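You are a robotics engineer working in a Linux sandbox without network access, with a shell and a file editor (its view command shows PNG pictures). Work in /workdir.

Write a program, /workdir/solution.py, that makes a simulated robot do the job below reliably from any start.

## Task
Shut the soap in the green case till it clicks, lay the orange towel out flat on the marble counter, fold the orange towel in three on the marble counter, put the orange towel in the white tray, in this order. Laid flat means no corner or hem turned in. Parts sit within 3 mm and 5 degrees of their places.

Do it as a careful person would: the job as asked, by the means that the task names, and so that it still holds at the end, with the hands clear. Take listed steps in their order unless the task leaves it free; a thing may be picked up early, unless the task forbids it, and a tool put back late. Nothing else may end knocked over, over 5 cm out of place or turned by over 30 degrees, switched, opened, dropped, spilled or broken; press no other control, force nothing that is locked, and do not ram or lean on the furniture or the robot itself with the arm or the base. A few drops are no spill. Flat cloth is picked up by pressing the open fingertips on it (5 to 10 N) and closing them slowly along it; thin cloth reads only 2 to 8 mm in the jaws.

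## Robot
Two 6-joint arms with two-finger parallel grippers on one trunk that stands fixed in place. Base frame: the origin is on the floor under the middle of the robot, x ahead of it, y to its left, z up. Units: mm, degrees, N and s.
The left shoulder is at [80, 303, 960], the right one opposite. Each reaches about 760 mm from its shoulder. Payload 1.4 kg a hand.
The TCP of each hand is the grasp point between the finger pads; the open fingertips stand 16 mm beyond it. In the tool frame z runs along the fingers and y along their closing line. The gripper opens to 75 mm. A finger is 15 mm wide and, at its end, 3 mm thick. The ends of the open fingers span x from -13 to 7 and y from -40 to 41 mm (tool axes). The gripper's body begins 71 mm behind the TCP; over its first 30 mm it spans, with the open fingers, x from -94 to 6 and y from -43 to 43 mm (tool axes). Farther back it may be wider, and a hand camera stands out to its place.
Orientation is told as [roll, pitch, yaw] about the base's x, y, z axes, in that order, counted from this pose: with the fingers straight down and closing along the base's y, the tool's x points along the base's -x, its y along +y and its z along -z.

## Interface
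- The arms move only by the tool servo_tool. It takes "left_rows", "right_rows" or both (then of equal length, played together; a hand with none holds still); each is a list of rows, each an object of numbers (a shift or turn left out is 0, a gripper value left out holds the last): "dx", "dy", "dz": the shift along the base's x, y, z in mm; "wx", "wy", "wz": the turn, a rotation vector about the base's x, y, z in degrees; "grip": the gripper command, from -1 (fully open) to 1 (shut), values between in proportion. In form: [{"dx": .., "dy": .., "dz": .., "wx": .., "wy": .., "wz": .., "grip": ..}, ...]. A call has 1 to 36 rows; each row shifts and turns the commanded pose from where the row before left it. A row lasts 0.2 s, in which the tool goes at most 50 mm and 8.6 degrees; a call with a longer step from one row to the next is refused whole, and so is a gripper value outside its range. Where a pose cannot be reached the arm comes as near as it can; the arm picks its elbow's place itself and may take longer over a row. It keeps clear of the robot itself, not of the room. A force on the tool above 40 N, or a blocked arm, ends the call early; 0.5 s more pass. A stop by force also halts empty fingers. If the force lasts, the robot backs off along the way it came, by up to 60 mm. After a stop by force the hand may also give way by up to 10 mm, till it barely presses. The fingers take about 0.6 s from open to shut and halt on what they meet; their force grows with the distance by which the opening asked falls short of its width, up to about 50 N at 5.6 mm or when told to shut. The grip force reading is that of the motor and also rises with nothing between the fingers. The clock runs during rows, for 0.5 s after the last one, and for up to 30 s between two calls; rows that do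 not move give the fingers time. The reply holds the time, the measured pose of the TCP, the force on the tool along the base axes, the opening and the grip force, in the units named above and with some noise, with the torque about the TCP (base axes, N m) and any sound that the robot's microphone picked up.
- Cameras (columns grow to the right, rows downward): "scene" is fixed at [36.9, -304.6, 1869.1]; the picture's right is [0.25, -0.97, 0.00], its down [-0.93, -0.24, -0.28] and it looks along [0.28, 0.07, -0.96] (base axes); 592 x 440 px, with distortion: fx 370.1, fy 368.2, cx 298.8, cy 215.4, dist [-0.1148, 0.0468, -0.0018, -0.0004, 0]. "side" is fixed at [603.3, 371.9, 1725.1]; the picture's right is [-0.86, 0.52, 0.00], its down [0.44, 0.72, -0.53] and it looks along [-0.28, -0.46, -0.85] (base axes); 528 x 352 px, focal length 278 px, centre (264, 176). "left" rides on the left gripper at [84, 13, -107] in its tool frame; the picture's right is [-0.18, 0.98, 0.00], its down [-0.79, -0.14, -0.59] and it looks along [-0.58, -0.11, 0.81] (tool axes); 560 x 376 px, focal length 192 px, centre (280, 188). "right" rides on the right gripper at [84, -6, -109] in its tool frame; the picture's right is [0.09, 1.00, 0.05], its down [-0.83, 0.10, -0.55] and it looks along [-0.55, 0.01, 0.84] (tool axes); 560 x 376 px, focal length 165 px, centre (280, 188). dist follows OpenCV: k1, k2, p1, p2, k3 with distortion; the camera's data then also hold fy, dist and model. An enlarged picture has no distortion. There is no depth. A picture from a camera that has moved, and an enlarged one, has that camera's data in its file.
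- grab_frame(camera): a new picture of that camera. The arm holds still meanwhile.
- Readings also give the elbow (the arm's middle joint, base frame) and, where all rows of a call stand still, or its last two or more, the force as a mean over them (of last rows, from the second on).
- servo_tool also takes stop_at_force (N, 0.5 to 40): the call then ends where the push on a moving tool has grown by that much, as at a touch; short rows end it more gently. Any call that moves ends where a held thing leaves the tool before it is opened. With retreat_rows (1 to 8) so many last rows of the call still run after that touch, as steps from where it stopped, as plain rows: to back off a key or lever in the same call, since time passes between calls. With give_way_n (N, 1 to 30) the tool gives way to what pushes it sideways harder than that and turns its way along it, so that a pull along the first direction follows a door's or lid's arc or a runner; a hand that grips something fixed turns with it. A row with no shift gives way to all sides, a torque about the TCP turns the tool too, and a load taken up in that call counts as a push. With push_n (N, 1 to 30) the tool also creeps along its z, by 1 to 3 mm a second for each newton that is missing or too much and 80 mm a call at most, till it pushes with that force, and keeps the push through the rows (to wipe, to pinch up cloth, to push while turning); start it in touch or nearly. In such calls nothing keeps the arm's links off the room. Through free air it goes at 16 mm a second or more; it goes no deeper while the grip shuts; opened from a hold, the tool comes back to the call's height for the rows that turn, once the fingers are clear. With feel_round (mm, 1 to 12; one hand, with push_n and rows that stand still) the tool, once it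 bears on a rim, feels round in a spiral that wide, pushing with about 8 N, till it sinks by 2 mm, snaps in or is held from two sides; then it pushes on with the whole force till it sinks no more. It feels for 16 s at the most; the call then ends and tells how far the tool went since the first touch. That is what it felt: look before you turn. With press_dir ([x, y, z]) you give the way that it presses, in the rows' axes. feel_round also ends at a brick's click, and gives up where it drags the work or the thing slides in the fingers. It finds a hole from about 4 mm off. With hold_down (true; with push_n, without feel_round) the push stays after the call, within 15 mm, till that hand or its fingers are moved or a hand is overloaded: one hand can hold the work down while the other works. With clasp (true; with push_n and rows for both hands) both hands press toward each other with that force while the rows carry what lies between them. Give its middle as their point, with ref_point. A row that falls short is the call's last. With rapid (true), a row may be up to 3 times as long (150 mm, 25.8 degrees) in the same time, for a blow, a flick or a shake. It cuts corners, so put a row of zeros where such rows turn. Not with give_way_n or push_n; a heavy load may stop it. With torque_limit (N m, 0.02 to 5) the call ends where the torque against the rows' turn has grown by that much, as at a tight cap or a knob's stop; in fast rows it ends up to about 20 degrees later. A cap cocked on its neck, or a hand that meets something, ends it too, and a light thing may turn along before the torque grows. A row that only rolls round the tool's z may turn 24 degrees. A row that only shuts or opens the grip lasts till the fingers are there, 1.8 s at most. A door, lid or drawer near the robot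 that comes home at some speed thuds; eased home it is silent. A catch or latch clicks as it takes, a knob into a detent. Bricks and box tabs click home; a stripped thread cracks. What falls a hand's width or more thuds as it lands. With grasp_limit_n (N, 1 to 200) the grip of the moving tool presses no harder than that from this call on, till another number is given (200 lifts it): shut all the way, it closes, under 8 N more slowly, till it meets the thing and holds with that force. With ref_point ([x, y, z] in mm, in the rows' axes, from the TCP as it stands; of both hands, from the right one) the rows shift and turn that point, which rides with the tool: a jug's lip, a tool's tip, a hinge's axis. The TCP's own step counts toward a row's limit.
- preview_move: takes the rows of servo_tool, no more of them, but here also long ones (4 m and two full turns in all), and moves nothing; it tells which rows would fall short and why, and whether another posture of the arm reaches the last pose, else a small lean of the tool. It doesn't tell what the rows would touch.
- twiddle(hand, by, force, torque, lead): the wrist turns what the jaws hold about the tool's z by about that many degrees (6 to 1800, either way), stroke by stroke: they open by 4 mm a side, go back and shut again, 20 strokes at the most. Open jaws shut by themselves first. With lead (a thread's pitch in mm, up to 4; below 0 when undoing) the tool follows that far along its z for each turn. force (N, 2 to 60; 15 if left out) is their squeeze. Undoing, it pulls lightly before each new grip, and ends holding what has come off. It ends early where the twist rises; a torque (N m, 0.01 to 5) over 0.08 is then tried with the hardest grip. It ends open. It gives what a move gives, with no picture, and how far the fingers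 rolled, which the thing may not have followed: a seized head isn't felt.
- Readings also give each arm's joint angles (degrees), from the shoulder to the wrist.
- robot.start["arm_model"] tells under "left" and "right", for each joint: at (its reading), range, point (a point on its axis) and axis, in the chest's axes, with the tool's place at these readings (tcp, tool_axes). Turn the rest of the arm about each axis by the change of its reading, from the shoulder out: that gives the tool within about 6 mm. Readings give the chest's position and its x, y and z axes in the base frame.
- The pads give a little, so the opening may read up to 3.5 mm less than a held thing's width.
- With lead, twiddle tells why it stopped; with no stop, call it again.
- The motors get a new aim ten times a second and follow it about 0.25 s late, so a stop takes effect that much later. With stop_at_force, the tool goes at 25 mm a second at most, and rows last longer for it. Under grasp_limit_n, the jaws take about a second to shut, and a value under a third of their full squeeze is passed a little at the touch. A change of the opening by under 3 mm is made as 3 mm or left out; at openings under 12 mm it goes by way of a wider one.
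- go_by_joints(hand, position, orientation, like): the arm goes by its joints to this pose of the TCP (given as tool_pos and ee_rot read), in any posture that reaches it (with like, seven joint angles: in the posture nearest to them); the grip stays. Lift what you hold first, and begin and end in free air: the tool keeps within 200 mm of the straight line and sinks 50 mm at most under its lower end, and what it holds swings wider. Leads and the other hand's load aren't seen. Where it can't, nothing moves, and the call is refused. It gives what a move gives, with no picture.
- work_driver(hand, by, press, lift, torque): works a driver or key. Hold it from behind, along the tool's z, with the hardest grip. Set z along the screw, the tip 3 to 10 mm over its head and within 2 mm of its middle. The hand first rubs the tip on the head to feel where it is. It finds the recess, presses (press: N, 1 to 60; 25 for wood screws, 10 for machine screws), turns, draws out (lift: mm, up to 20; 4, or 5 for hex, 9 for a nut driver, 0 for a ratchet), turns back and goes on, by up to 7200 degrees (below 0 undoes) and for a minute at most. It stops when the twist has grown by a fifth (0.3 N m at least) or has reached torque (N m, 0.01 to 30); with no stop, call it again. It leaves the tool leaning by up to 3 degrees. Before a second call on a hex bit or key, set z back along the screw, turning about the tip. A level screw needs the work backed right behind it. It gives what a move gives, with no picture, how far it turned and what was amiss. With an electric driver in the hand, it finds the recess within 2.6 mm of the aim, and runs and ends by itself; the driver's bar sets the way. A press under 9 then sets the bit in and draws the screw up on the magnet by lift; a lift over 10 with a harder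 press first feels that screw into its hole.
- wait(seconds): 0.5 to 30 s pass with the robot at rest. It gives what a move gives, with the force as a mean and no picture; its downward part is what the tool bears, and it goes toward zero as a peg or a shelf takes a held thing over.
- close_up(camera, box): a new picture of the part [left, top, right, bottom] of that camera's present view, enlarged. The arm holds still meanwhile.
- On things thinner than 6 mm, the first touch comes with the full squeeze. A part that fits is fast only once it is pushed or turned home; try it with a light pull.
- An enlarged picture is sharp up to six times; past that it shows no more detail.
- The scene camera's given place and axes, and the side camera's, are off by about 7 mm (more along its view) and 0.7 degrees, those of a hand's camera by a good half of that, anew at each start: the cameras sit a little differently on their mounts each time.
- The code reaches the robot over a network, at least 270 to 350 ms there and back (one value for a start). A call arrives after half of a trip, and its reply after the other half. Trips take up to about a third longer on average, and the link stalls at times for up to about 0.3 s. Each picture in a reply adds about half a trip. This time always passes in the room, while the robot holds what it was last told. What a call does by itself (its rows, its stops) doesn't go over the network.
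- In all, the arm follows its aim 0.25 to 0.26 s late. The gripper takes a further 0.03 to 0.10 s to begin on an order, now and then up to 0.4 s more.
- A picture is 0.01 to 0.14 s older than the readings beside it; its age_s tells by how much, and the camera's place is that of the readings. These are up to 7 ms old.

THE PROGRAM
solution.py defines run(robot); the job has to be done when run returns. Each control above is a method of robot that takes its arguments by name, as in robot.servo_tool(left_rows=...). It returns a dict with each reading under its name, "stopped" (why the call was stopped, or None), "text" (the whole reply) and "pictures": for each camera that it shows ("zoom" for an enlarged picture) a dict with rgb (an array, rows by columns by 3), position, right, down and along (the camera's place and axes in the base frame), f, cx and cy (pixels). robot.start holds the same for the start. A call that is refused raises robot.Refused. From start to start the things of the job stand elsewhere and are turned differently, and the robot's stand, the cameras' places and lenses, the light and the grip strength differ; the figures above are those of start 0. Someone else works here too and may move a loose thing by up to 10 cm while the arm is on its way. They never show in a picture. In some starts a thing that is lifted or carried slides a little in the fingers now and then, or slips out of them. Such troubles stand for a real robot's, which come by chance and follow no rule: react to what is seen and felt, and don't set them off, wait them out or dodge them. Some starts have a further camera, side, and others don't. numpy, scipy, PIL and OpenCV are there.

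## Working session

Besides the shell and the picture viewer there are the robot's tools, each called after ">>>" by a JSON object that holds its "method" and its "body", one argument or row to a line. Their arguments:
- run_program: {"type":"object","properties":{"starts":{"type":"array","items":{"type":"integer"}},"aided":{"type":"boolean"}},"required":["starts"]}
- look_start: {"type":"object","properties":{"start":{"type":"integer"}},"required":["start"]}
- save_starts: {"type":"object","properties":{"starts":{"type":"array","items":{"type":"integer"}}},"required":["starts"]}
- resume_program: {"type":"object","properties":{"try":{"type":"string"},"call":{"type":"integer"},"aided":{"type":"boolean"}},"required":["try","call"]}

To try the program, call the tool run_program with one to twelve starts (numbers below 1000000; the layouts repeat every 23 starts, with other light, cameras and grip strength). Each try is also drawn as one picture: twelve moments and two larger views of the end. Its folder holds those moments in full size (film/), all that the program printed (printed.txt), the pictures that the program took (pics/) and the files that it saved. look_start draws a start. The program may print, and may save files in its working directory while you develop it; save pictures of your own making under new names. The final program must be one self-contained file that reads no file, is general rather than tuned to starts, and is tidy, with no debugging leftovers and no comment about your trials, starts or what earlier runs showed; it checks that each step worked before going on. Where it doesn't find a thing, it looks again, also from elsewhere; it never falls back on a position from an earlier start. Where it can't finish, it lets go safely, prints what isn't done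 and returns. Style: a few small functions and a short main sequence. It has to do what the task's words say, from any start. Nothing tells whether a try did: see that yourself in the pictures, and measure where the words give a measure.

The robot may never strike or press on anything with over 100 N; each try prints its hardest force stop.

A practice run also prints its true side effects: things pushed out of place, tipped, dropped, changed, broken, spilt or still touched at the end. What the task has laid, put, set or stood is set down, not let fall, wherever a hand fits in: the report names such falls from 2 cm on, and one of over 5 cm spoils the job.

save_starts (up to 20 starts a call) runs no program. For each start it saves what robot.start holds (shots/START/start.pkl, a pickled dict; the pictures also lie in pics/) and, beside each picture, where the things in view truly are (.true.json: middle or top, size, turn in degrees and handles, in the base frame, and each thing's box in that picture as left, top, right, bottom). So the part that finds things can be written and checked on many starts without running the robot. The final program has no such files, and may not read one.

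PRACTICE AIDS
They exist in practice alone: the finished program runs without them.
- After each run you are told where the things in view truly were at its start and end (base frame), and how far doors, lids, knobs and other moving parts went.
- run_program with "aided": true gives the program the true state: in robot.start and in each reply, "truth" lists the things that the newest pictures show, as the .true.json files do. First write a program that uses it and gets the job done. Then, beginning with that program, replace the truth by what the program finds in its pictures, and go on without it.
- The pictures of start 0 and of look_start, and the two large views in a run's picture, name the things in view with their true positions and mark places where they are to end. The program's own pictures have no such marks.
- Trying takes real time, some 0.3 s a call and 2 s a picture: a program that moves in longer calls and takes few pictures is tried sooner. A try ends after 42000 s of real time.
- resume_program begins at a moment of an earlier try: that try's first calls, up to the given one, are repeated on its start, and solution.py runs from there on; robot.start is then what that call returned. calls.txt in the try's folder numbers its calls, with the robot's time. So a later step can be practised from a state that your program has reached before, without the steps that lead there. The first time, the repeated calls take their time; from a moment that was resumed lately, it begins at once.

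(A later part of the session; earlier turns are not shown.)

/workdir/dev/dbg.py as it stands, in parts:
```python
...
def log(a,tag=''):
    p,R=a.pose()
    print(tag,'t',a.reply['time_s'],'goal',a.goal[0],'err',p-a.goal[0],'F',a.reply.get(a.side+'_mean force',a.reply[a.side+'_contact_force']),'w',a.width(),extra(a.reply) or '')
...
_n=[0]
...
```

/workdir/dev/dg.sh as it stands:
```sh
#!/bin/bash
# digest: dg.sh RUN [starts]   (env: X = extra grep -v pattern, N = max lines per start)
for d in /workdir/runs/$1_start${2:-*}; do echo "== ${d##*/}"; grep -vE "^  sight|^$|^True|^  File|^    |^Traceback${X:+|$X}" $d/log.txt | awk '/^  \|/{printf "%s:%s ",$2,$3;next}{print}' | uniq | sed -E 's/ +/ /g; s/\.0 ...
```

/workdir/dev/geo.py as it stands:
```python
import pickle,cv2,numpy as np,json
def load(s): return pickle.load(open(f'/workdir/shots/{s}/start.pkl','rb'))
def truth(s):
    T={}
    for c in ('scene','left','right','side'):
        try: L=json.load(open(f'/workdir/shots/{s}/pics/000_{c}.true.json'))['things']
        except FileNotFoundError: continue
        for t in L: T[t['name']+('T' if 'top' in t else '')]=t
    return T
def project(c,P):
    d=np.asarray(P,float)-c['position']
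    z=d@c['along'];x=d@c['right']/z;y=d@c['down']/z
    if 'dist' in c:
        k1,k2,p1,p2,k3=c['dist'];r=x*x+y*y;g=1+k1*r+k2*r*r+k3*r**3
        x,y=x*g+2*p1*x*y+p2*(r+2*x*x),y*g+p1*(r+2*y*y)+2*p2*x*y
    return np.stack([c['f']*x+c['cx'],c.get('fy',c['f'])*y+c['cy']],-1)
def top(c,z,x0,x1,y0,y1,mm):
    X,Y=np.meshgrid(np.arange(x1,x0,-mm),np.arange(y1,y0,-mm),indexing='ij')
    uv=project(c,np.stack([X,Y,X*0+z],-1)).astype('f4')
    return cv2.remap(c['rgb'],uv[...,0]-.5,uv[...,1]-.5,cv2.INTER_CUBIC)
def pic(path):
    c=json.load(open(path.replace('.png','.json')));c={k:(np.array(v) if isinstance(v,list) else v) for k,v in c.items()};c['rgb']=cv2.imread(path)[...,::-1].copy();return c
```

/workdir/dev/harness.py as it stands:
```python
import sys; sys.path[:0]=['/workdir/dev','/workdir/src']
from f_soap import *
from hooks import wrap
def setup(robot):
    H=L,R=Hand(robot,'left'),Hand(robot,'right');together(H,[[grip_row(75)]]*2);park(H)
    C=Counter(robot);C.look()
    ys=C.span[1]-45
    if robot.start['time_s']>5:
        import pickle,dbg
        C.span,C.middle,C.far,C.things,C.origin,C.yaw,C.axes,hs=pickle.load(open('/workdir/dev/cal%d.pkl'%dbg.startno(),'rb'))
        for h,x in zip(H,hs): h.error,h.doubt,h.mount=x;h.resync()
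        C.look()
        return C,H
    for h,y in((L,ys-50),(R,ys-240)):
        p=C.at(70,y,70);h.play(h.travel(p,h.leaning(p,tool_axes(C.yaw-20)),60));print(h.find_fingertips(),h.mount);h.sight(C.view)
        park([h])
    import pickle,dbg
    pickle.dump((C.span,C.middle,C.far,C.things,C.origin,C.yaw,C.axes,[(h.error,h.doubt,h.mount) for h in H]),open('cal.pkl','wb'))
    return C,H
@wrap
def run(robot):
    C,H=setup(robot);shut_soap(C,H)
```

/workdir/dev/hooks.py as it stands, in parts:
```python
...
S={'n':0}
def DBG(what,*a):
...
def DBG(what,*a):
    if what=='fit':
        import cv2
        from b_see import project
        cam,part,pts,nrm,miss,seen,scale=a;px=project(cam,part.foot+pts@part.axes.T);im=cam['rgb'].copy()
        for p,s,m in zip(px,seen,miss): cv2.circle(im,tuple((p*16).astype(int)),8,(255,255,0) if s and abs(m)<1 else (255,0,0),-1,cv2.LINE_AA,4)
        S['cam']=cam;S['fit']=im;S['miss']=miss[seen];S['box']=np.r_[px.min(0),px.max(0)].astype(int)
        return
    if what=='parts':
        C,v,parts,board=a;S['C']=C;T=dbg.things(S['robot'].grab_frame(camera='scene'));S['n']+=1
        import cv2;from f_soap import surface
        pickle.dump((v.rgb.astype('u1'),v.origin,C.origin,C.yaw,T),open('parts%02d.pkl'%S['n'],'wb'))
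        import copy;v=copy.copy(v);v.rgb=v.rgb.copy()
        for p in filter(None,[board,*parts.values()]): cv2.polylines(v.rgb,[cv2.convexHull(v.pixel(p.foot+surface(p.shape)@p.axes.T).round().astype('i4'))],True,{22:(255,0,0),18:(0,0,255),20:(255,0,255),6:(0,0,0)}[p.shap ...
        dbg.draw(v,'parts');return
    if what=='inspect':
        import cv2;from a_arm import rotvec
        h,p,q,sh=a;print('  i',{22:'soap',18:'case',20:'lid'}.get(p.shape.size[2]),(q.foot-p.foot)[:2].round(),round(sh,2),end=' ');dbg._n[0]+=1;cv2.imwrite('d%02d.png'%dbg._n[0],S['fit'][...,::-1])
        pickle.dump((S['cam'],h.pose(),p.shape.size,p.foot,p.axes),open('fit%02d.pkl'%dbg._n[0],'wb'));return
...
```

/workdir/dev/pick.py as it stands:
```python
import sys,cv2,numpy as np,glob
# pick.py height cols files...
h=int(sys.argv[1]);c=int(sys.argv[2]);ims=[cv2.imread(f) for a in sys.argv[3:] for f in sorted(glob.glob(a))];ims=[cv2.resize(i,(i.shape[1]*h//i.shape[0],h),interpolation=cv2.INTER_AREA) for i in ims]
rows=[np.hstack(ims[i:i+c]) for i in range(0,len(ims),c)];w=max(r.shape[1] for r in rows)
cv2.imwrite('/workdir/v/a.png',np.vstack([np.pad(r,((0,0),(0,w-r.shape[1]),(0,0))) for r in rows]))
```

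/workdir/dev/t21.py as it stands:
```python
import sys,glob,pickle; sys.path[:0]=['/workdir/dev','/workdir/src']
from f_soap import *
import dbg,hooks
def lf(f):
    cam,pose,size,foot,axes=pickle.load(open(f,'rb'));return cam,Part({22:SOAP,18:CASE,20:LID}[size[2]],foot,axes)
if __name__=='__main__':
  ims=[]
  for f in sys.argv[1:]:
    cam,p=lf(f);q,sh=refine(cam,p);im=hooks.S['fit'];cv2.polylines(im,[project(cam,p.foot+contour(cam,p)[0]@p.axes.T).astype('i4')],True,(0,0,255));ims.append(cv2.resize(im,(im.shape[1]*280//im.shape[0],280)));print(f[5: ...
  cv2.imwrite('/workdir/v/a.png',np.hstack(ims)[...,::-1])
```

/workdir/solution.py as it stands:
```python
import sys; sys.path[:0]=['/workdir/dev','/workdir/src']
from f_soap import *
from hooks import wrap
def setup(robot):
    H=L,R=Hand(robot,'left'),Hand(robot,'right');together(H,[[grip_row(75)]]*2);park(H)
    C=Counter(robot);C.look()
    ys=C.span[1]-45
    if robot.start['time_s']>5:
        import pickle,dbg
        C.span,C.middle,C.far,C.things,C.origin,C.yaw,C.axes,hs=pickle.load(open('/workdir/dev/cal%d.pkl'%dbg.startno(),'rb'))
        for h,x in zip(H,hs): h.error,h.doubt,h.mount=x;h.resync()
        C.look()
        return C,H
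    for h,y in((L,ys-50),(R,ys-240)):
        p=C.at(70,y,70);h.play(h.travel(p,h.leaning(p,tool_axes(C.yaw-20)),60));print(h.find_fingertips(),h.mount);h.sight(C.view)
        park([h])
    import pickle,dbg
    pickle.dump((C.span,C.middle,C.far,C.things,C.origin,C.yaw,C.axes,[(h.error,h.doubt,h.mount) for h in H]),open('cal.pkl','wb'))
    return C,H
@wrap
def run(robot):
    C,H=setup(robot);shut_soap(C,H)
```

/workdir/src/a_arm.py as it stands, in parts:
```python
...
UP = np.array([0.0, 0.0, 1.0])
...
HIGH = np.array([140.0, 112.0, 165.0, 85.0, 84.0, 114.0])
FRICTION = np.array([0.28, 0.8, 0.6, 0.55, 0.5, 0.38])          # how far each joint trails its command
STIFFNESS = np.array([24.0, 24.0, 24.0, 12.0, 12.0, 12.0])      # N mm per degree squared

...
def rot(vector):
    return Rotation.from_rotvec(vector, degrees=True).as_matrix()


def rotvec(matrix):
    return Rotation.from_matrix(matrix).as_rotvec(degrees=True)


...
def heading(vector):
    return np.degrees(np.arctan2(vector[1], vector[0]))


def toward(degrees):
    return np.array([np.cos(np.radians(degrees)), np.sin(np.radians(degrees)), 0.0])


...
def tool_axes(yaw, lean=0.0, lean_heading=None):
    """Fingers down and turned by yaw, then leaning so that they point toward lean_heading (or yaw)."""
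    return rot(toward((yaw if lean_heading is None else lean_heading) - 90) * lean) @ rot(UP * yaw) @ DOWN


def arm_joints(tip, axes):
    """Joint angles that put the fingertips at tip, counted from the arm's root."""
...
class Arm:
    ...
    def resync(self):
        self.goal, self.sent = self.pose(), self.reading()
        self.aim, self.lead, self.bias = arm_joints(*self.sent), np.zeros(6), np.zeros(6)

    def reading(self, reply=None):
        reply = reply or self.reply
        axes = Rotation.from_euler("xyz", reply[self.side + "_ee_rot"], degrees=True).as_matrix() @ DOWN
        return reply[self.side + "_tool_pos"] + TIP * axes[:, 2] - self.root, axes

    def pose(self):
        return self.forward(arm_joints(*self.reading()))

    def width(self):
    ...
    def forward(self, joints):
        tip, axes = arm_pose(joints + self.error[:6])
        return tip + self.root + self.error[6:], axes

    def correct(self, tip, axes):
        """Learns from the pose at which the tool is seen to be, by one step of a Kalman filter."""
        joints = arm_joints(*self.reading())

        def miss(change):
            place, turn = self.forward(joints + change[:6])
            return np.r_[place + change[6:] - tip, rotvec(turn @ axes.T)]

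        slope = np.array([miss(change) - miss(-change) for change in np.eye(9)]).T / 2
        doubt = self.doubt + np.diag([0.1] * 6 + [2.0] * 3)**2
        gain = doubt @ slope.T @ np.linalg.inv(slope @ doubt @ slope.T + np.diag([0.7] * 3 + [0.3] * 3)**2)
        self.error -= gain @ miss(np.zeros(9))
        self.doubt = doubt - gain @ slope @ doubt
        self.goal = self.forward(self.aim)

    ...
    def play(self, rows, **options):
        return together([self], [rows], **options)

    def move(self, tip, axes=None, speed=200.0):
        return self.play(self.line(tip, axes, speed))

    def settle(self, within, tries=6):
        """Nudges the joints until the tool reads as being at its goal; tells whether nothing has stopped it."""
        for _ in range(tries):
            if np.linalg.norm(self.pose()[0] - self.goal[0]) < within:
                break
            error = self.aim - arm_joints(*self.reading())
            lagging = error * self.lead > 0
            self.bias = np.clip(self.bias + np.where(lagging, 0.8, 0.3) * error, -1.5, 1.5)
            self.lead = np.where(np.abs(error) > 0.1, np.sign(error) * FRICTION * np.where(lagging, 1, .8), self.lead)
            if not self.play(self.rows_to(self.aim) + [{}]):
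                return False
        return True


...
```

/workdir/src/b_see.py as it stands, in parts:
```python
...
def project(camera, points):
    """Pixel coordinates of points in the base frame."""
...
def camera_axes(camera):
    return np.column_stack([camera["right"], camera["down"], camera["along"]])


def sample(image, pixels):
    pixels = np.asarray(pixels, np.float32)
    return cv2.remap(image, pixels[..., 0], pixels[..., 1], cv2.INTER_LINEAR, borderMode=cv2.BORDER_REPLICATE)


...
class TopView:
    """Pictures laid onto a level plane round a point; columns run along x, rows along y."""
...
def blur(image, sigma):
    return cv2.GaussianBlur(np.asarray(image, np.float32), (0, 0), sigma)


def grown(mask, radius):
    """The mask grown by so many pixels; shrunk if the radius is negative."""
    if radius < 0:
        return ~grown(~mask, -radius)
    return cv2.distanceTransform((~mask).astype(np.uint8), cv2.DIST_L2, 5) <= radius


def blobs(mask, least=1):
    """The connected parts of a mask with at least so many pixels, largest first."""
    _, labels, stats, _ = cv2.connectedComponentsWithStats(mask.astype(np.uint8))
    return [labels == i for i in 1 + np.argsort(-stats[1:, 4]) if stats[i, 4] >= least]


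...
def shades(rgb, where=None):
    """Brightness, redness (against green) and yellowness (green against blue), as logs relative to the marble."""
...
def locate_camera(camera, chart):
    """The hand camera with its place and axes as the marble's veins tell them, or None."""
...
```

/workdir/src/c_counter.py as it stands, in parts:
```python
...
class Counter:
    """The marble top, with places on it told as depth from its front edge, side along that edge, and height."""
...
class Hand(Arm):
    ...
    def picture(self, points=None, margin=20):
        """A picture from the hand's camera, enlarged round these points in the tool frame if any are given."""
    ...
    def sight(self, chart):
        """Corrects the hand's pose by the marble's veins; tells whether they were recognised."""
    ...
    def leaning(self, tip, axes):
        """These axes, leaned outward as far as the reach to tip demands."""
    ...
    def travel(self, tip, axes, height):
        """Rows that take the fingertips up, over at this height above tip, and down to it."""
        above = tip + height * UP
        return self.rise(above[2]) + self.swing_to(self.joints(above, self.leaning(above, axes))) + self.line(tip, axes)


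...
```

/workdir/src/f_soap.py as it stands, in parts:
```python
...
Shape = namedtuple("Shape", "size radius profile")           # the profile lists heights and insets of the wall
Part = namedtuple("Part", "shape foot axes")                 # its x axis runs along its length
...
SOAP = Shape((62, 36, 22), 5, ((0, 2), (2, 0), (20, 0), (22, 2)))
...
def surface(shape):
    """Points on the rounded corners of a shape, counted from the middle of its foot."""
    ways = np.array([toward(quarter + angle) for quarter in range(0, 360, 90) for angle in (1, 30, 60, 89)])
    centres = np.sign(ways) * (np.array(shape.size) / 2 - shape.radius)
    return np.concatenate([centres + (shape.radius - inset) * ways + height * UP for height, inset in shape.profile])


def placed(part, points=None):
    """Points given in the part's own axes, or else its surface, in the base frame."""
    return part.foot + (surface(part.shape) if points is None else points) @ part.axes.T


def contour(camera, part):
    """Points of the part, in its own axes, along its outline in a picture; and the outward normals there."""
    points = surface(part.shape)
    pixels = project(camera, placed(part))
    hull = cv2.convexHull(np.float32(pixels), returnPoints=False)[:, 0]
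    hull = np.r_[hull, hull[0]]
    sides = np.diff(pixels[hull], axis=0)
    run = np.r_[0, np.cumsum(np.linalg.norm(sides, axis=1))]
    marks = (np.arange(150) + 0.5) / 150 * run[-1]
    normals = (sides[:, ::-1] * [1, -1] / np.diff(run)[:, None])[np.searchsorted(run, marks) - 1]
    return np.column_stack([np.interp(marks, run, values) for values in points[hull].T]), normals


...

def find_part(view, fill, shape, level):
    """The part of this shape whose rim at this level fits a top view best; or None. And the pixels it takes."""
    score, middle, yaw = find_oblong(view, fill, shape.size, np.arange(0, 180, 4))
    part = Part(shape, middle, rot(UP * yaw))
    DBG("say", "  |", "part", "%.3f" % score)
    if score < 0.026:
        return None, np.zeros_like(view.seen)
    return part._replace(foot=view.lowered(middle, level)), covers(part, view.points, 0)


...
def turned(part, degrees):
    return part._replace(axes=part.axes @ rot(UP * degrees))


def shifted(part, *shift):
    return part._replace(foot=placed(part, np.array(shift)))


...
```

View /workdir/v/a.png

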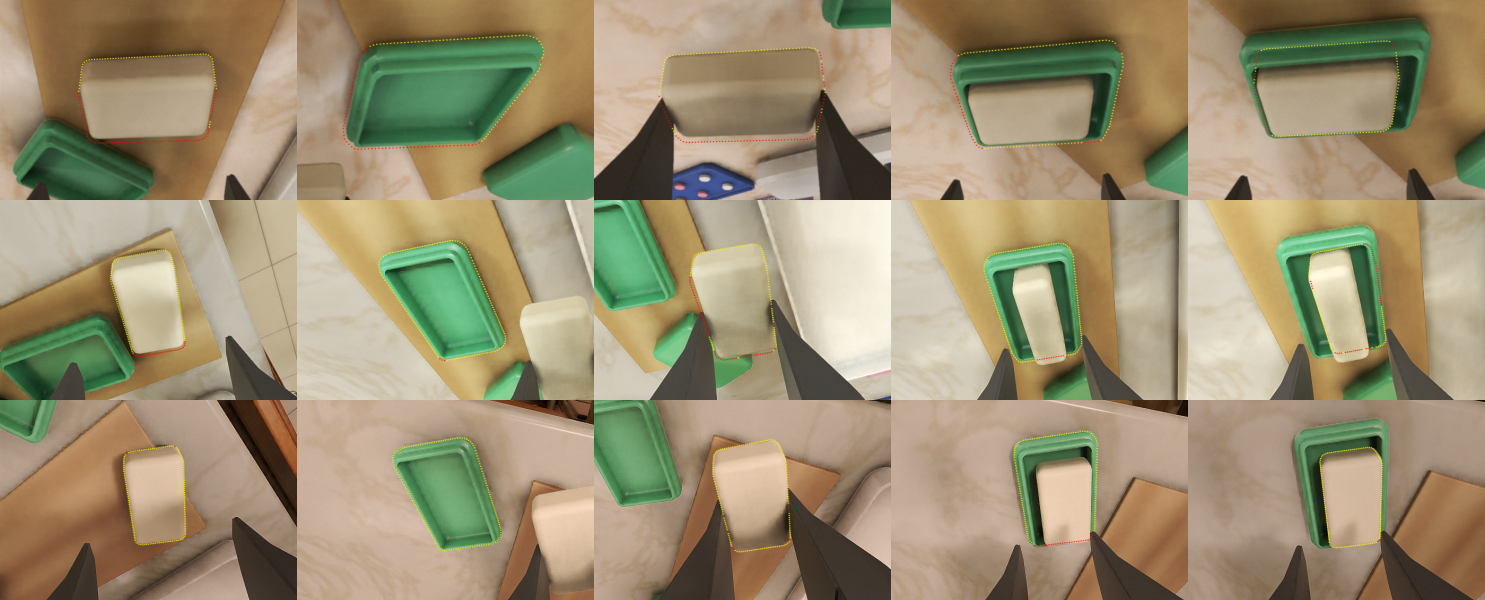

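```bash
cd /workdir && python3 - <<'E'
s=open('dev/harness.py').read()
a=s.index("    C,H=setup(robot);shut")
open('solution.py','w').write(s[:a]+'''    import pickle
    C,H=setup(robot);h=H[0];p=C.at(110,C.span[1]-110,70);A=tool_axes(heading(p-h.root),8);h.play(h.travel(p,A,60));h.sight(C.view);rec=[]
    def m(tag):
        cam,(tip,axes)=h.picture(),h.pose();f=locate_camera(cam,C.view)
        if not f: return print(tag,None)
        turn=rotvec(camera_axes(f)@camera_axes(cam).T);shift=f["position"]+rot(turn)@(tip-cam["position"])-tip;Rz=rot(UP*heading(p-h.root))
        print(tag,f['matches'],shift@Rz,(turn@Rz).round(2).tolist());rec.append((tag,arm_joints(*h.reading()),tip+shift,rot(turn)@axes))
    u=toward(heading(p-h.root));v=np.cross(UP,u)
    for n,d in(('+y',v),('-y',-v),('+y',v),('-y',-v),('+x',u),('-x',-u),('+z',UP),('-z',-UP)):
        h.move(p+35*d,A,80);h.move(p,A,80);m('from'+n)
    for k in (2,4,6,8,6,4,2,0,-2): h.move(p+k*v,A,80);m('y%d'%k)
    for k in (-80,-40,0,40): h.move(p+k*v,A,80);m('y%d'%k)
    for k in (-60,0,50): h.move(p+k*u,h.leaning(p+k*u,A),80);m('x%d'%k)
    for r in (45,90,45,0,-45,-90,-45,0): h.move(p,A@rot(UP*r),80);m('roll%d'%r)
    for l in (20,35,20): h.move(p,tool_axes(heading(u),l),80);m('lean%d'%l)
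    for l in (20,0,-20,0): h.move(p,rot(u*l)@A,80);m('swing%d'%l)
    pickle.dump(rec,open('rec.pkl','wb'))
''')
E
```

```text
(no output)
```

>>> {"method": "run_program", "body": {
  "starts": [13],
  "aided": true
}}

```text
start 13: the program ran to its end; ended at 137 s after 102 calls; force stops 0; side effects: none; picture: runs/044_start13/film.png
truly, at the start (base frame, mm): green soap case middle [385.0, 215.0, 773.0], turned -7.0 degrees; small soap cake middle [307.0, 197.0, 775.0], turned -96.0 degrees; soap case lid middle [485.0, 198.0, 774.0], turned 173.0 degrees; orange towel middle [443.0, -338.0, 776.0], its own corners [[409.0, -248.0, 761.0], [522.0, -342.0, 761.0], [605.0, -348.0, 766.0], [321.0, -403.0, 762.0]], 33% lying open; marble counter top [415.0, 237.0, 758.0], turned -86.0 degrees; white tray top [417.0, 397.0, 762.0], turned 0.0 degrees; white tray middle [417.0, 397.0, 770.0], turned 0.0 degrees; tablet counting tray middle [574.0, -128.0, 763.0], turned -117.0 degrees; soap board middle [408.0, 211.0, 761.0], turned -5.0 degrees; medicine cup middle [595.0, -283.0, 778.0], turned 4.0 degrees; blue face flannel middle [564.0, 636.0, 763.0], its own corners [[539.0, 546.0, 761.0], [540.0, 547.0, 766.0], [516.0, 713.0, 766.0], [513.0, 712.0, 761.0]], 56% lying open; tablet crusher middle [586.0, 91.0, 791.0], turned -19.0 degrees; crusher lever middle [610.0, 161.0, 902.0], turned to 80.0 degrees (shut 0.0, open 80.0); comb middle [627.0, 414.0, 760.0], turned -90.0 degrees; medicine cup middle [665.0, -279.0, 778.0], turned 4.0 degrees; top tablet drawer middle [434.0, 453.0, 576.0], slid to 0.0 (shut 0.0, open 380.0)
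truly, at the end (base frame, mm): green soap case middle [385.0, 215.0, 773.0], turned -7.0 degrees; small soap cake middle [307.0, 197.0, 775.0], turned -96.0 degrees; soap case lid middle [485.0, 198.0, 774.0], turned 173.0 degrees; orange towel middle [443.0, -338.0, 776.0], its own corners [[409.0, -248.0, 761.0], [522.0, -342.0, 761.0], [605.0, -348.0, 766.0], [321.0, -403.0, 762.0]], 33% lying open; marble counter top [415.0, 237.0, 758.0], turned -86.0 degrees; white tray top [417.0, 397.0, 762.0], turned 0.0 degrees; soap board middle [408.0, 211.0, 761.0], turned -5.0 degrees; tablet crusher middle [586.0, 91.0, 791.0], turned -19.0 degrees; crusher lever middle [610.0, 161.0, 902.0], turned to 80.0 degrees (shut 0.0, open 80.0); tablet counting tray middle [574.0, -128.0, 763.0], turned -117.0 degrees; top hearing drawer middle [435.0, 22.0, 576.0], slid to 25.4 (shut 0.0, open 380.0); sunday lid middle [702.0, -62.0, 781.0], turned to -0.0 degrees (shut 0.0, open 115.0); monday lid middle [713.0, -88.0, 781.0], turned to -0.0 degrees (shut 0.0, open 115.0); white tray middle [417.0, 397.0, 770.0], turned 0.0 degrees; tuesday lid middle [724.0, -114.0, 781.0], turned to -0.0 degrees (shut 0.0, open 115.0); medicine cup middle [595.0, -283.0, 778.0], turned 4.0 degrees
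truly, parts that move: crusher lever turns from 0 (shut) to 80 (open) degrees: 80 at the start, 80 to 80 on the way, 80 at the end; top tablet drawer slides from 0 (shut) to 380 (open) mm: 0 at the start, 0 to 0 on the way, 0 at the end; top hearing drawer slides from 0 (shut) to 380 (open) mm: 25.4 at the start, 25.4 to 25.4 on the way, 25.4 at the end; sunday lid turns from 0 (shut) to 115 (open) degrees: -0 at the start, -0 to -0 on the way, -0 at the end; monday lid turns from 0 (shut) to 115 (open) degrees: -0 at the start, -0 to -0 on the way, -0 at the end; tuesday lid turns from 0 (shut) to 115 (open) degrees: -0 at the start, -0 to -0 on the way, -0 at the end; wednesday lid turns from 0 (shut) to 115 (open) degrees: -0 at the start, -0 to -0 on the way, -0 at the end
None
```

```bash
cd /workdir && N=45 dev/dg.sh 044
```

```text
== 044_start13
from+y 191 [-0.3 0.5 -0.5] [-0.09 0.14 0.03]
from-y 194 [-0.4 -0.9 -0.3] [0.08 0.16 -0.19]
from+y 194 [-0.3 0.4 -0.5] [-0.08 0.13 0.03]
from-y 193 [-0.2 -1 -0.5] [0.12 0.17 -0.22]
from+x 193 [-0.5 -0.2 -0.3] [0.04 0.2 -0.2]
from-x 192 [-0.1 -0.9 -0.1] [0.06 0.05 -0.16]
from+z 191 [-0 0.4 -0 ] [0.03 0.17 -0.06]
from-z 195 [-0.4 -0.9 -0.6] [0.07 0.15 -0.19]
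y2 195 [-0.6 -1.5 -0.6] [0.17 -0 -0.21]
y4 192 [-0.5 -1.2 -0.3] [0.17 0.13 -0.19]
y6 189 [-0.4 -1.2 -0.4] [0.13 0.07 -0.2]
y8 190 [-0.7 -1.4 -0.4] [0.12 0.04 -0.22]
y6 185 [-0.3 1.3 -0.4] [0.03 0.16 -0]
y4 190 [-0.6 0.8 -0.5] [-0.02 0.12 0.01]
y2 191 [-0.3 0.9 -0.8] [-0.01 0.1 0.07]
y0 193 [-0.3 0.9 -0.6] [-0.04 0.11 -0.02]
y-2 194 [-0.5 0.8 -0.5] [-0.06 0.21 0.01]
y-80 208 [-0.1 1.6 -0.9] [0.07 0.02 -0.06]
y-40 202 [-0.5 -0.7 -1.3] [0.26 0.1 -0.21]
y0 191 [-0.3 -0.9 -0.6] [0.14 0.15 -0.19]
y40 174 [0 -1.3 0.6] [0.07 0.2 -0.21]
x-60 149 [0.5 0.4 1.1] [-0.06 0.16 -0.02]
x0 191 [-0.2 0 0.1] [-0.13 0.11 -0.01]
x50 208 [-0.6 -1 -1 ] [-0.09 0.12 -0.19]
roll45 174 [0.7 2.4 -0.4] [-0.04 0.4 0.11]
roll90 175 [2.2 2.9 0.4] [0.06 0.6 0.08]
roll45 172 [0.5 0.4 0.3] [0.13 0.33 -0.31]
roll0 194 [-0.3 -1.1 -0.1] [0.11 0.05 -0.28]
roll-45 202 [0.1 -2.7 -0.6] [0.17 -0.23 -0.44]
roll-90 199 [1.2 -3.9 0.3] [0.62 -0.18 -0.31]
roll-45 206 [0.2 -0.9 -0 ] [0.1 -0.26 0.05]
roll0 191 [-0.2 0.8 0.1] [-0.09 0.05 0.05]
lean20 198 [-1.1 0.5 -0.1] [0.01 0.26 0.02]
lean35 199 [-1.9 1 -0.8] [0.14 0.29 -0.2]
lean20 197 [-1 -1 0.1] [0.2 0.09 -0.29]
swing20 184 [-0.2 -0.2 -0.7] [-0.14 0.13 -0.02]
swing0 192 [-0.4 -1 -0.4] [0.09 0.18 -0.18]
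swing-20 189 [0.2 0.1 -0.1] [0.1 0.05 -0.15]
swing0 188 [-0.2 0.7 -0.2] [-0.17 0.17 -0.09]
```

```bash
cd /workdir && N=50 dev/dg.sh 043 19 | sed -E 's/part:0\.0//g' | tail -n +24; cat dev/t16.py; python3 - <<'E'
import sys; sys.path[:0]=['/workdir/dev']
from geo import truth
from collections import Counter
print(Counter(tuple(truth(s)[n]['size']) for s in range(60) for n in('small soap cake','green soap case','soap case lid','soap board','white tray') if n in truth(s)))
E
```

```text
 pushed lid [-11.5 -8.7 19 ] 1 22 case ([372 44 780] -71 0)
 30 lid [-11.2 -11 21 ] 1 7 
19 49 04 plan (2 'left' array([0. -15. 0.]))
 i lid [-0 -2.] 0.63 w 59.2
 free cake [0.3 1 6 ] 3 0 
37 54 50 plan (3 'left' array([0. -20. 0.]))
 i lid [-2 -1.] 0.98 w 55.8
 i case [1 2.] 1 i lid [1 0.] 0.69 down err [-1.5 1.7 2.3] lid [-6 0.8 19 ] -1 1 
 free lid [-7.7 2.3 18 ] -1 8 
 squeezed lid [-7.3 0.1 16 ] 0 5 case ([373 42 780] -73 0)
 free lid [-7.3 0.1 16 ] 0 5 
 pushed lid [0.3 1 14 ] 0 0 case ([383 44 780] -74 0)
 18 {'heard': 'snap'} lid [0 0 13.] 0 0 
from t21 import *
import f_soap
V={18:[],20:[]};G={}
def grab(what,cam,part,pts,nrm,miss,seen,scale): G['e']=(project(cam,placed(part,pts))-nrm*miss[:,None]*scale)[seen&(abs(miss)<2)];G['s']=scale
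f_soap.DBG=grab
L=[lf(f) for f in sorted(glob.glob('/workdir/runs/038_start[12]*/fit*.pkl')+sorted(glob.glob('/workdir/runs/041*/fit*.pkl'))[::2]+glob.glob('/workdir/runs/039_start15/fit*.pkl'))]
for s in (5,9,11,20):
    D=pickle.load(open(f'/workdir/runs/013_start{s}/data.pkl','rb'));T=D['T']
    for side,tag,pose,cam,TT in D['shots']:
        if tag in('green soap case','soap case lid'):
            sh=CASE if tag[0]=='g' else LID;t=T[tag];L.append((cam,Part(sh,np.array(t['centre'])-UP*sh.size[2]/2,rot(UP*(t['yaw']+90)))))
for cam,p in L:
    if p.shape is SOAP: continue
    q,sh=refine(cam,p)
    if sh>.8: V[p.shape.size[2]].append([cam,q,G['e'],G['s']])
def dist(cam,q,e,s):
    h=cv2.convexHull(np.float32(project(cam,placed(q))),returnPoints=False)[:,0];P=project(cam,placed(q))[h];d=np.roll(P,-1,0)-P;n=d[:,::-1]*[1,-1]/np.linalg.norm(d,axis=1)[:,None]
    return (e@n.T-np.sum(P*n,1)).max(1)/s
def mk(k,x): return Shape((84,56,18),x[0],((0,x[1]),(x[4]*.3,x[1]*.3),(x[4],0),(x[2],0),(18,x[3]))) if k==18 else Shape((84,56,20),x[0],((0,x[1]),(x[4],0),(20-x[2],0),(20-x[2]*.3,x[3]*.3),(20,x[3])))
np.set_printoptions(precision=2)
for k,x0 in((20,[8,.5,4,4,2]),(18,[8,4,11,3.5,4])):
    W=V[k];n=len(W)
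    def res(z): return np.concatenate([np.r_[dist(c,Part(mk(k,z),q.foot+d[:3],rot(d[3:])@q.axes),e,s),d*.02] for (c,q,e,s),d in zip(W,z[5:].reshape(-1,6))])
    z=np.r_[x0,np.zeros(6*n)]
    for it in range(40):
        f=res(z);J=np.zeros((len(f),len(z)));idx=np.repeat(np.arange(n),[len(w[2])+6 for w in W])
        for i in range(5): d=z.copy();d[i]+=.02;J[:,i]=(res(d)-f)/.02
        for i in range(6): d=z.copy();d[5+i::6]+=.02;J[np.arange(len(f)),5+i+6*idx]=(res(d)-f)/.02
        w=1/np.sqrt(1+(f/.25)**2);z-=np.linalg.lstsq(J*w[:,None],f*w,rcond=1e-6)[0].clip(-1,1)
        if it in(0,20,39): print(k,z[:5],np.median(abs(f)),np.percentile(abs(f),90),np.abs(z[5:].reshape(-1,6)).mean(0))
Counter({(36.0, 62.0, 22.0): 60, (56.0, 84.0, 18.0): 60, (56.0, 84.0, 20.0): 60, (305.0, 205.0, 25.0): 59, (240.0, 110.0, 6.0): 51})
```

```bash
cd /workdir/runs && python3 ../dev/pick.py 260 5 $(for s in 11 5 22; do ls 042_start$s/near* | sed -n '1p;3p' | sed 's/near/d/; s/pkl/png/'; done | tail -5)
```

```text
(no output)
```

View /workdir/v/a.png

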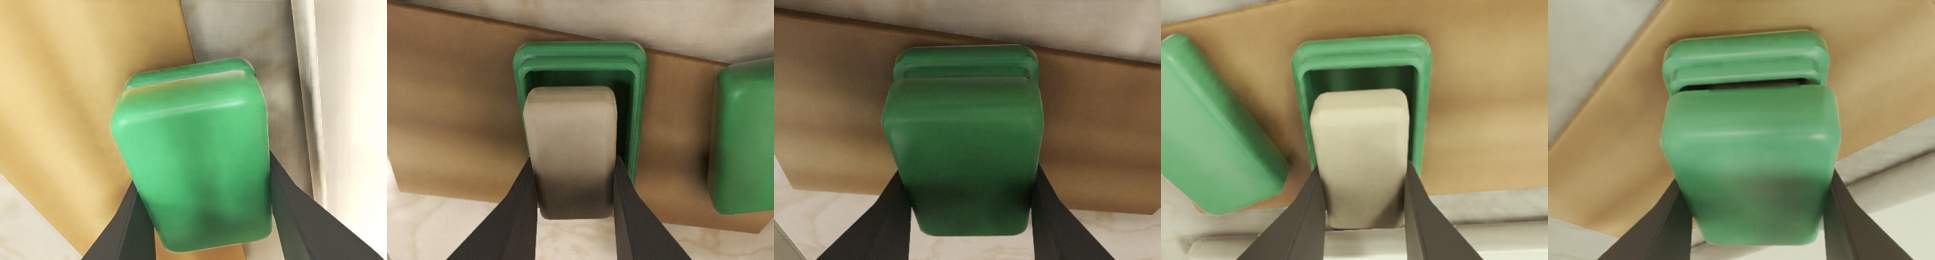

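```bash
cd /workdir && python3 - <<'E'
p='src/a_arm.py';s=open(p).read()
s=s.replace("FRICTION = np.array([0.28, 0.8, 0.6, 0.55, 0.5, 0.38])          # how far each joint trails its command\n","FRICTION = np.array([0.41, 0.8, 0.6, 0.55, 0.5, 0.38])          # how far each joint trails its command\nBACKLASH = np.array([0.13, 0, 0, 0, 0, 0])                      # the part of this that its reading does not show\n")
s=s.replace('''        self.goal, self.sent = self.pose(), self.reading()
        self.aim, self.lead, self.bias = arm_joints(*self.sent), np.zeros(6), np.zeros(6)
''','''        self.sent, self.lead, self.bias = self.reading(), np.zeros(6), np.zeros(6)
        self.aim, self.goal = self.posture(), self.pose()
''')
s=s.replace('''    def pose(self):
        return self.forward(arm_joints(*self.reading()))
''','''    def posture(self):
        return arm_joints(*self.reading()) - BACKLASH * self.lead / FRICTION

    def pose(self):
        return self.forward(self.posture())
''').replace("        joints = arm_joints(*self.reading())\n","        joints = self.posture()\n").replace("error = self.aim - arm_joints(*self.reading())","error = self.aim - self.posture()")
open(p,'w').write(s)
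p='src/f_soap.py';s=open(p).read()
a=s.index('def contour');b=s.index('def find_part(')
s=s[:a]+'''def contour(camera, part, cover):
    """Points of the part, in its own axes, along its outline where the cover leaves it free; and its normals there."""
    pixels = project(camera, placed(part))
    hull = cv2.convexHull(np.float32(pixels), returnPoints=False)[:, 0]
    hull = np.r_[hull, hull[0]]
    sides = np.diff(pixels[hull], axis=0)
    run = np.r_[0, np.cumsum(np.linalg.norm(sides, axis=1))]
    marks = (np.arange(200) + 0.5) / 200 * run[-1]
    normals = (sides[:, ::-1] * [1, -1] / np.diff(run)[:, None])[np.searchsorted(run, marks) - 1]
    points = np.column_stack([np.interp(marks, run, values) for values in surface(part.shape)[hull].T])
    if cover is None:
        return points, normals
    hull = cv2.convexHull(np.float32(project(camera, placed(cover))))
    inside = np.array([cv2.pointPolygonTest(hull, pixel, True) for pixel in project(camera, placed(part, points))])
    free = inside <= max(-5, np.sort(inside)[10])
    return points[free], normals[free]


def edge_strength(tones, pixels, normals, sigma):
    """How surely, from 0 to 1, the tones drop at these pixels along the normals."""
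    smooth = blur(tones, sigma)
    steps = (sample(smooth, pixels - sigma * normals) - sample(smooth, pixels + sigma * normals)).clip(0).sum(-1)
    return steps / (steps + 0.05)


def refine(camera, guess, cover=None, search=20):
    """The part slid and turned on its foot till its outline fits the picture; None if it is not about there."""
    red, green, blue = np.moveaxis(np.log(camera["rgb"] + 6.0), -1, 0)
    tones = np.dstack([green, -green, red - blue, blue - red] if guess.shape is SOAP else [(green - red) / 5] * 2)
    scale = camera["f"] / ((guess.foot - camera["position"]) @ camera["along"])

    def moved(change):
        return turned(shifted(guess, change[0], change[1], 0), change[2])

    def drawn(change):
        return project(camera, placed(moved(change), points * (1 + change[3] / 100)))

    (points, normals), steps = contour(camera, guess, cover), np.linspace(-search, search, 27)
    shifts = np.array(list(product(steps, steps, [0])))
    strengths = edge_strength(tones, project(camera, placed(guess, points + shifts[:, None])), normals, 0.9 * scale)
    change = np.r_[shifts[strengths.mean(1).argmax()], 0]
    for search in (5, 3, 2):
        (points, normals), offsets = contour(camera, moved(change), cover), np.arange(-search, search, 0.1)[:, None]
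        pixels = drawn(change) + scale * offsets[:, None] * normals
        strengths = edge_strength(tones, pixels, normals, 1.3) * (1 - 0.02 * np.abs(offsets))
        edges, seen = pixels[strengths.argmax(0), np.arange(len(points))], strengths.max(0) > 0.25
        fit = optimize.least_squares(lambda c: np.r_[np.sum((drawn(c) - edges) * normals, 1)[seen] / scale, c[3] / 3],
                                     change, loss="cauchy", f_scale=search / 4)
        change, share = fit.x, np.sum(np.abs(fit.fun) < 1.2) / len(points)
    DBG("fit", camera, guess, cover, change, drawn(change), edges, seen, scale, share)
    return moved(change) if share > 0.5 and abs(change[3]) < 10 else None


'''+s[b:]
open(p,'w').write(s)
p='dev/hooks.py';s=open(p).read()
a=s.index("    if what=='fit':");b=s.index("    if what=='parts':")
s=s[:a]+'''    if what=='fit':
        import cv2
        cam,guess,cover,ch,px,edges,seen,scale,share=a;im=cam['rgb'].copy();n={22:'soap',18:'case',20:'lid'}[guess.shape.size[2]]
        for p,s,e in zip(px,seen,edges): cv2.circle(im,tuple((p*16).astype(int)),8,(255,255,0) if s and np.linalg.norm(p-e)<1.2*scale else (255,0,0),-1,cv2.LINE_AA,4)
        S['fit']=im;S['edges']=edges[seen&(np.linalg.norm(px-edges,axis=1)<2*scale)];S['scale']=scale;S['ch']=ch;S['share']=share
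        if 'robot' in S:
            print(' ',n,'%.1f %.1f %d %d%% %d'%(*ch,100*share),end=';');dbg._n[0]+=1;cv2.imwrite('d%02d.png'%dbg._n[0],im[...,::-1])
            pickle.dump((cam,guess.shape.size,guess.foot,guess.axes,cover and (cover.shape.size,cover.foot,cover.axes)),open('ref%02d.pkl'%dbg._n[0],'wb'))
        return
'''+s[b:]
open(p,'w').write(s)
E
cat > dev/t24.py <<'E'
from t21 import *
np.set_printoptions(precision=2)
V=[];D={}
for f in sorted(glob.glob('/workdir/runs/043*/fit*.pkl')+glob.glob('/workdir/runs/04[12]*/fit0*.pkl')+glob.glob('/workdir/runs/038*/fit0*.pkl')):
    cam,p=lf(f);q=refine(cam,p);S=hooks.S
    if q and S['share']>.7 and not('043_start11' in f and int(f[-6:-4])>6):
        if '043' in f: D.setdefault((f[14:25],p.shape.size[2]),[]).append(S['ch'][3])
        if p.shape is SOAP: V.append([cam,q,S['edges'],S['scale']])
for k,v in D.items(): print(k,np.round(v,1))
def dist(cam,q,e,s):
    h=cv2.convexHull(np.float32(project(cam,placed(q))),returnPoints=False)[:,0];P=project(cam,placed(q))[h];d=np.roll(P,-1,0)-P;n=d[:,::-1]*[1,-1]/np.linalg.norm(d,axis=1)[:,None]
    return (e@n.T-np.sum(P*n,1)).max(1)/s
def mk(x): return Shape((62,36,22),x[0],((0,x[1]),(x[2]*.3,x[1]*.3),(x[2],0),(22-x[4],0),(22-x[4]*.3,x[3]*.3),(22,x[3])))
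W=V;n=len(W);print(n)
def res(z): return np.concatenate([np.r_[dist(c,Part(mk(z),q.foot+d[:3],rot(d[3:])@q.axes),e,s),d*[.02,.02,.02,.1,.1,.02]] for (c,q,e,s),d in zip(W,z[5:].reshape(-1,6))])
z=np.r_[5,3,3,3,3,np.zeros(6*n)]
for it in range(30):
    f=res(z);J=np.zeros((len(f),len(z)));idx=np.repeat(np.arange(n),[len(w[2])+6 for w in W])
    for i in range(5): d=z.copy();d[i]+=.02;J[:,i]=(res(d)-f)/.02
    for i in (0,1,2,5): d=z.copy();d[5+i::6]+=.02;J[np.arange(len(f)),5+i+6*idx]=(res(d)-f)/.02
    w=1/np.sqrt(1+(f/.3)**2);z-=np.linalg.lstsq(J*w[:,None],f*w,rcond=1e-6)[0].clip(-2,2)
    if it in(0,20,29): print(z[:5],np.median(abs(f)),np.percentile(abs(f),90),np.median(z[5:].reshape(-1,6),0))
E
python3 dev/t24.py; python3 - <<'E'
import sys,glob,pickle; sys.path[:0]=['/workdir/dev','/workdir/src']
from f_soap import *
for f in sorted(glob.glob('/workdir/runs/043_start6/parts*.pkl')+glob.glob('/workdir/runs/043*/parts01.pkl')):
    rgb,o,co,cy,T=pickle.load(open(f,'rb'));h=len(rgb)/2;v=TopView(o+[h,h,0],h,1);v.rgb=rgb.astype('f4');v.seen=rgb.any(-1)
    b,r,y=shades(v.rgb,v.seen);over=v.seen&(((v.points-co)@rot(UP*cy))[...,0]>0);wood=grown(grown(over&(r+y>.3),-4),4)
    print(f[14:],[(np.round(cv2.minAreaRect(np.float32(v.points[k&wood][:,:2]))[1]),np.percentile((r+y)[k&wood],[5,50]).round(2)) for k in blobs(grown(wood,25),20000)])
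E
```

```text
('043_start11', 22) [-2.7 -2.7]
('043_start11', 18) [-1.4]
('043_start19', 22) [-1.2 -0.5 -0.1 -0.8 -0.9 -0.7 -0.7  1.3]
('043_start19', 18) [0.7 1.6 0.9 1.  0.6 0.1]
('043_start19', 20) [2.1 3.2 1.7 3. ]
('043_start26', 22) [-4.3 -6.2 -1.6 -8.5 -3.9 -9.6 -4.4 -2.2 -2.6 -2.8 -1.7 -3.3 -5.  -1.2]
('043_start26', 18) [-2.7 -2.2 -2.5 -3.  -1.8 -1.3]
46
[4.89 3.71 3.62 4.01 4.05] 0.46896184467150986 1.3653829517898946 [-0.16 -0.25  0.19  0.    0.    0.01]
[5.03 6.68 4.01 3.64 4.34] 0.06744252408382097 0.40052322827954107 [-0.29 -0.32  0.23  0.    0.   -0.  ]
[5.03 6.73 4.02 3.61 4.32] 0.06750535162157523 0.40043951411819806 [-0.29 -0.32  0.22  0.    0.   -0.  ]
043_start11/parts01.pkl [(array([113., 241.]), array([0.3, 0.4]))]
043_start19/parts01.pkl [(array([111., 239.]), array([0.3, 0.4]))]
043_start26/parts01.pkl [(array([109., 236.]), array([0.3, 0.5]))]
043_start6/parts01.pkl [(array([234., 129.]), array([0.3, 0.3]))]
043_start6/parts01.pkl [(array([234., 129.]), array([0.3, 0.3]))]
043_start6/parts02.pkl [(array([164., 109.]), array([0.3, 0.3]))]
043_start6/parts03.pkl [(array([164., 109.]), array([0.3, 0.3]))]
043_start6/parts04.pkl [(array([151., 104.]), array([0.3, 0.4]))]
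```

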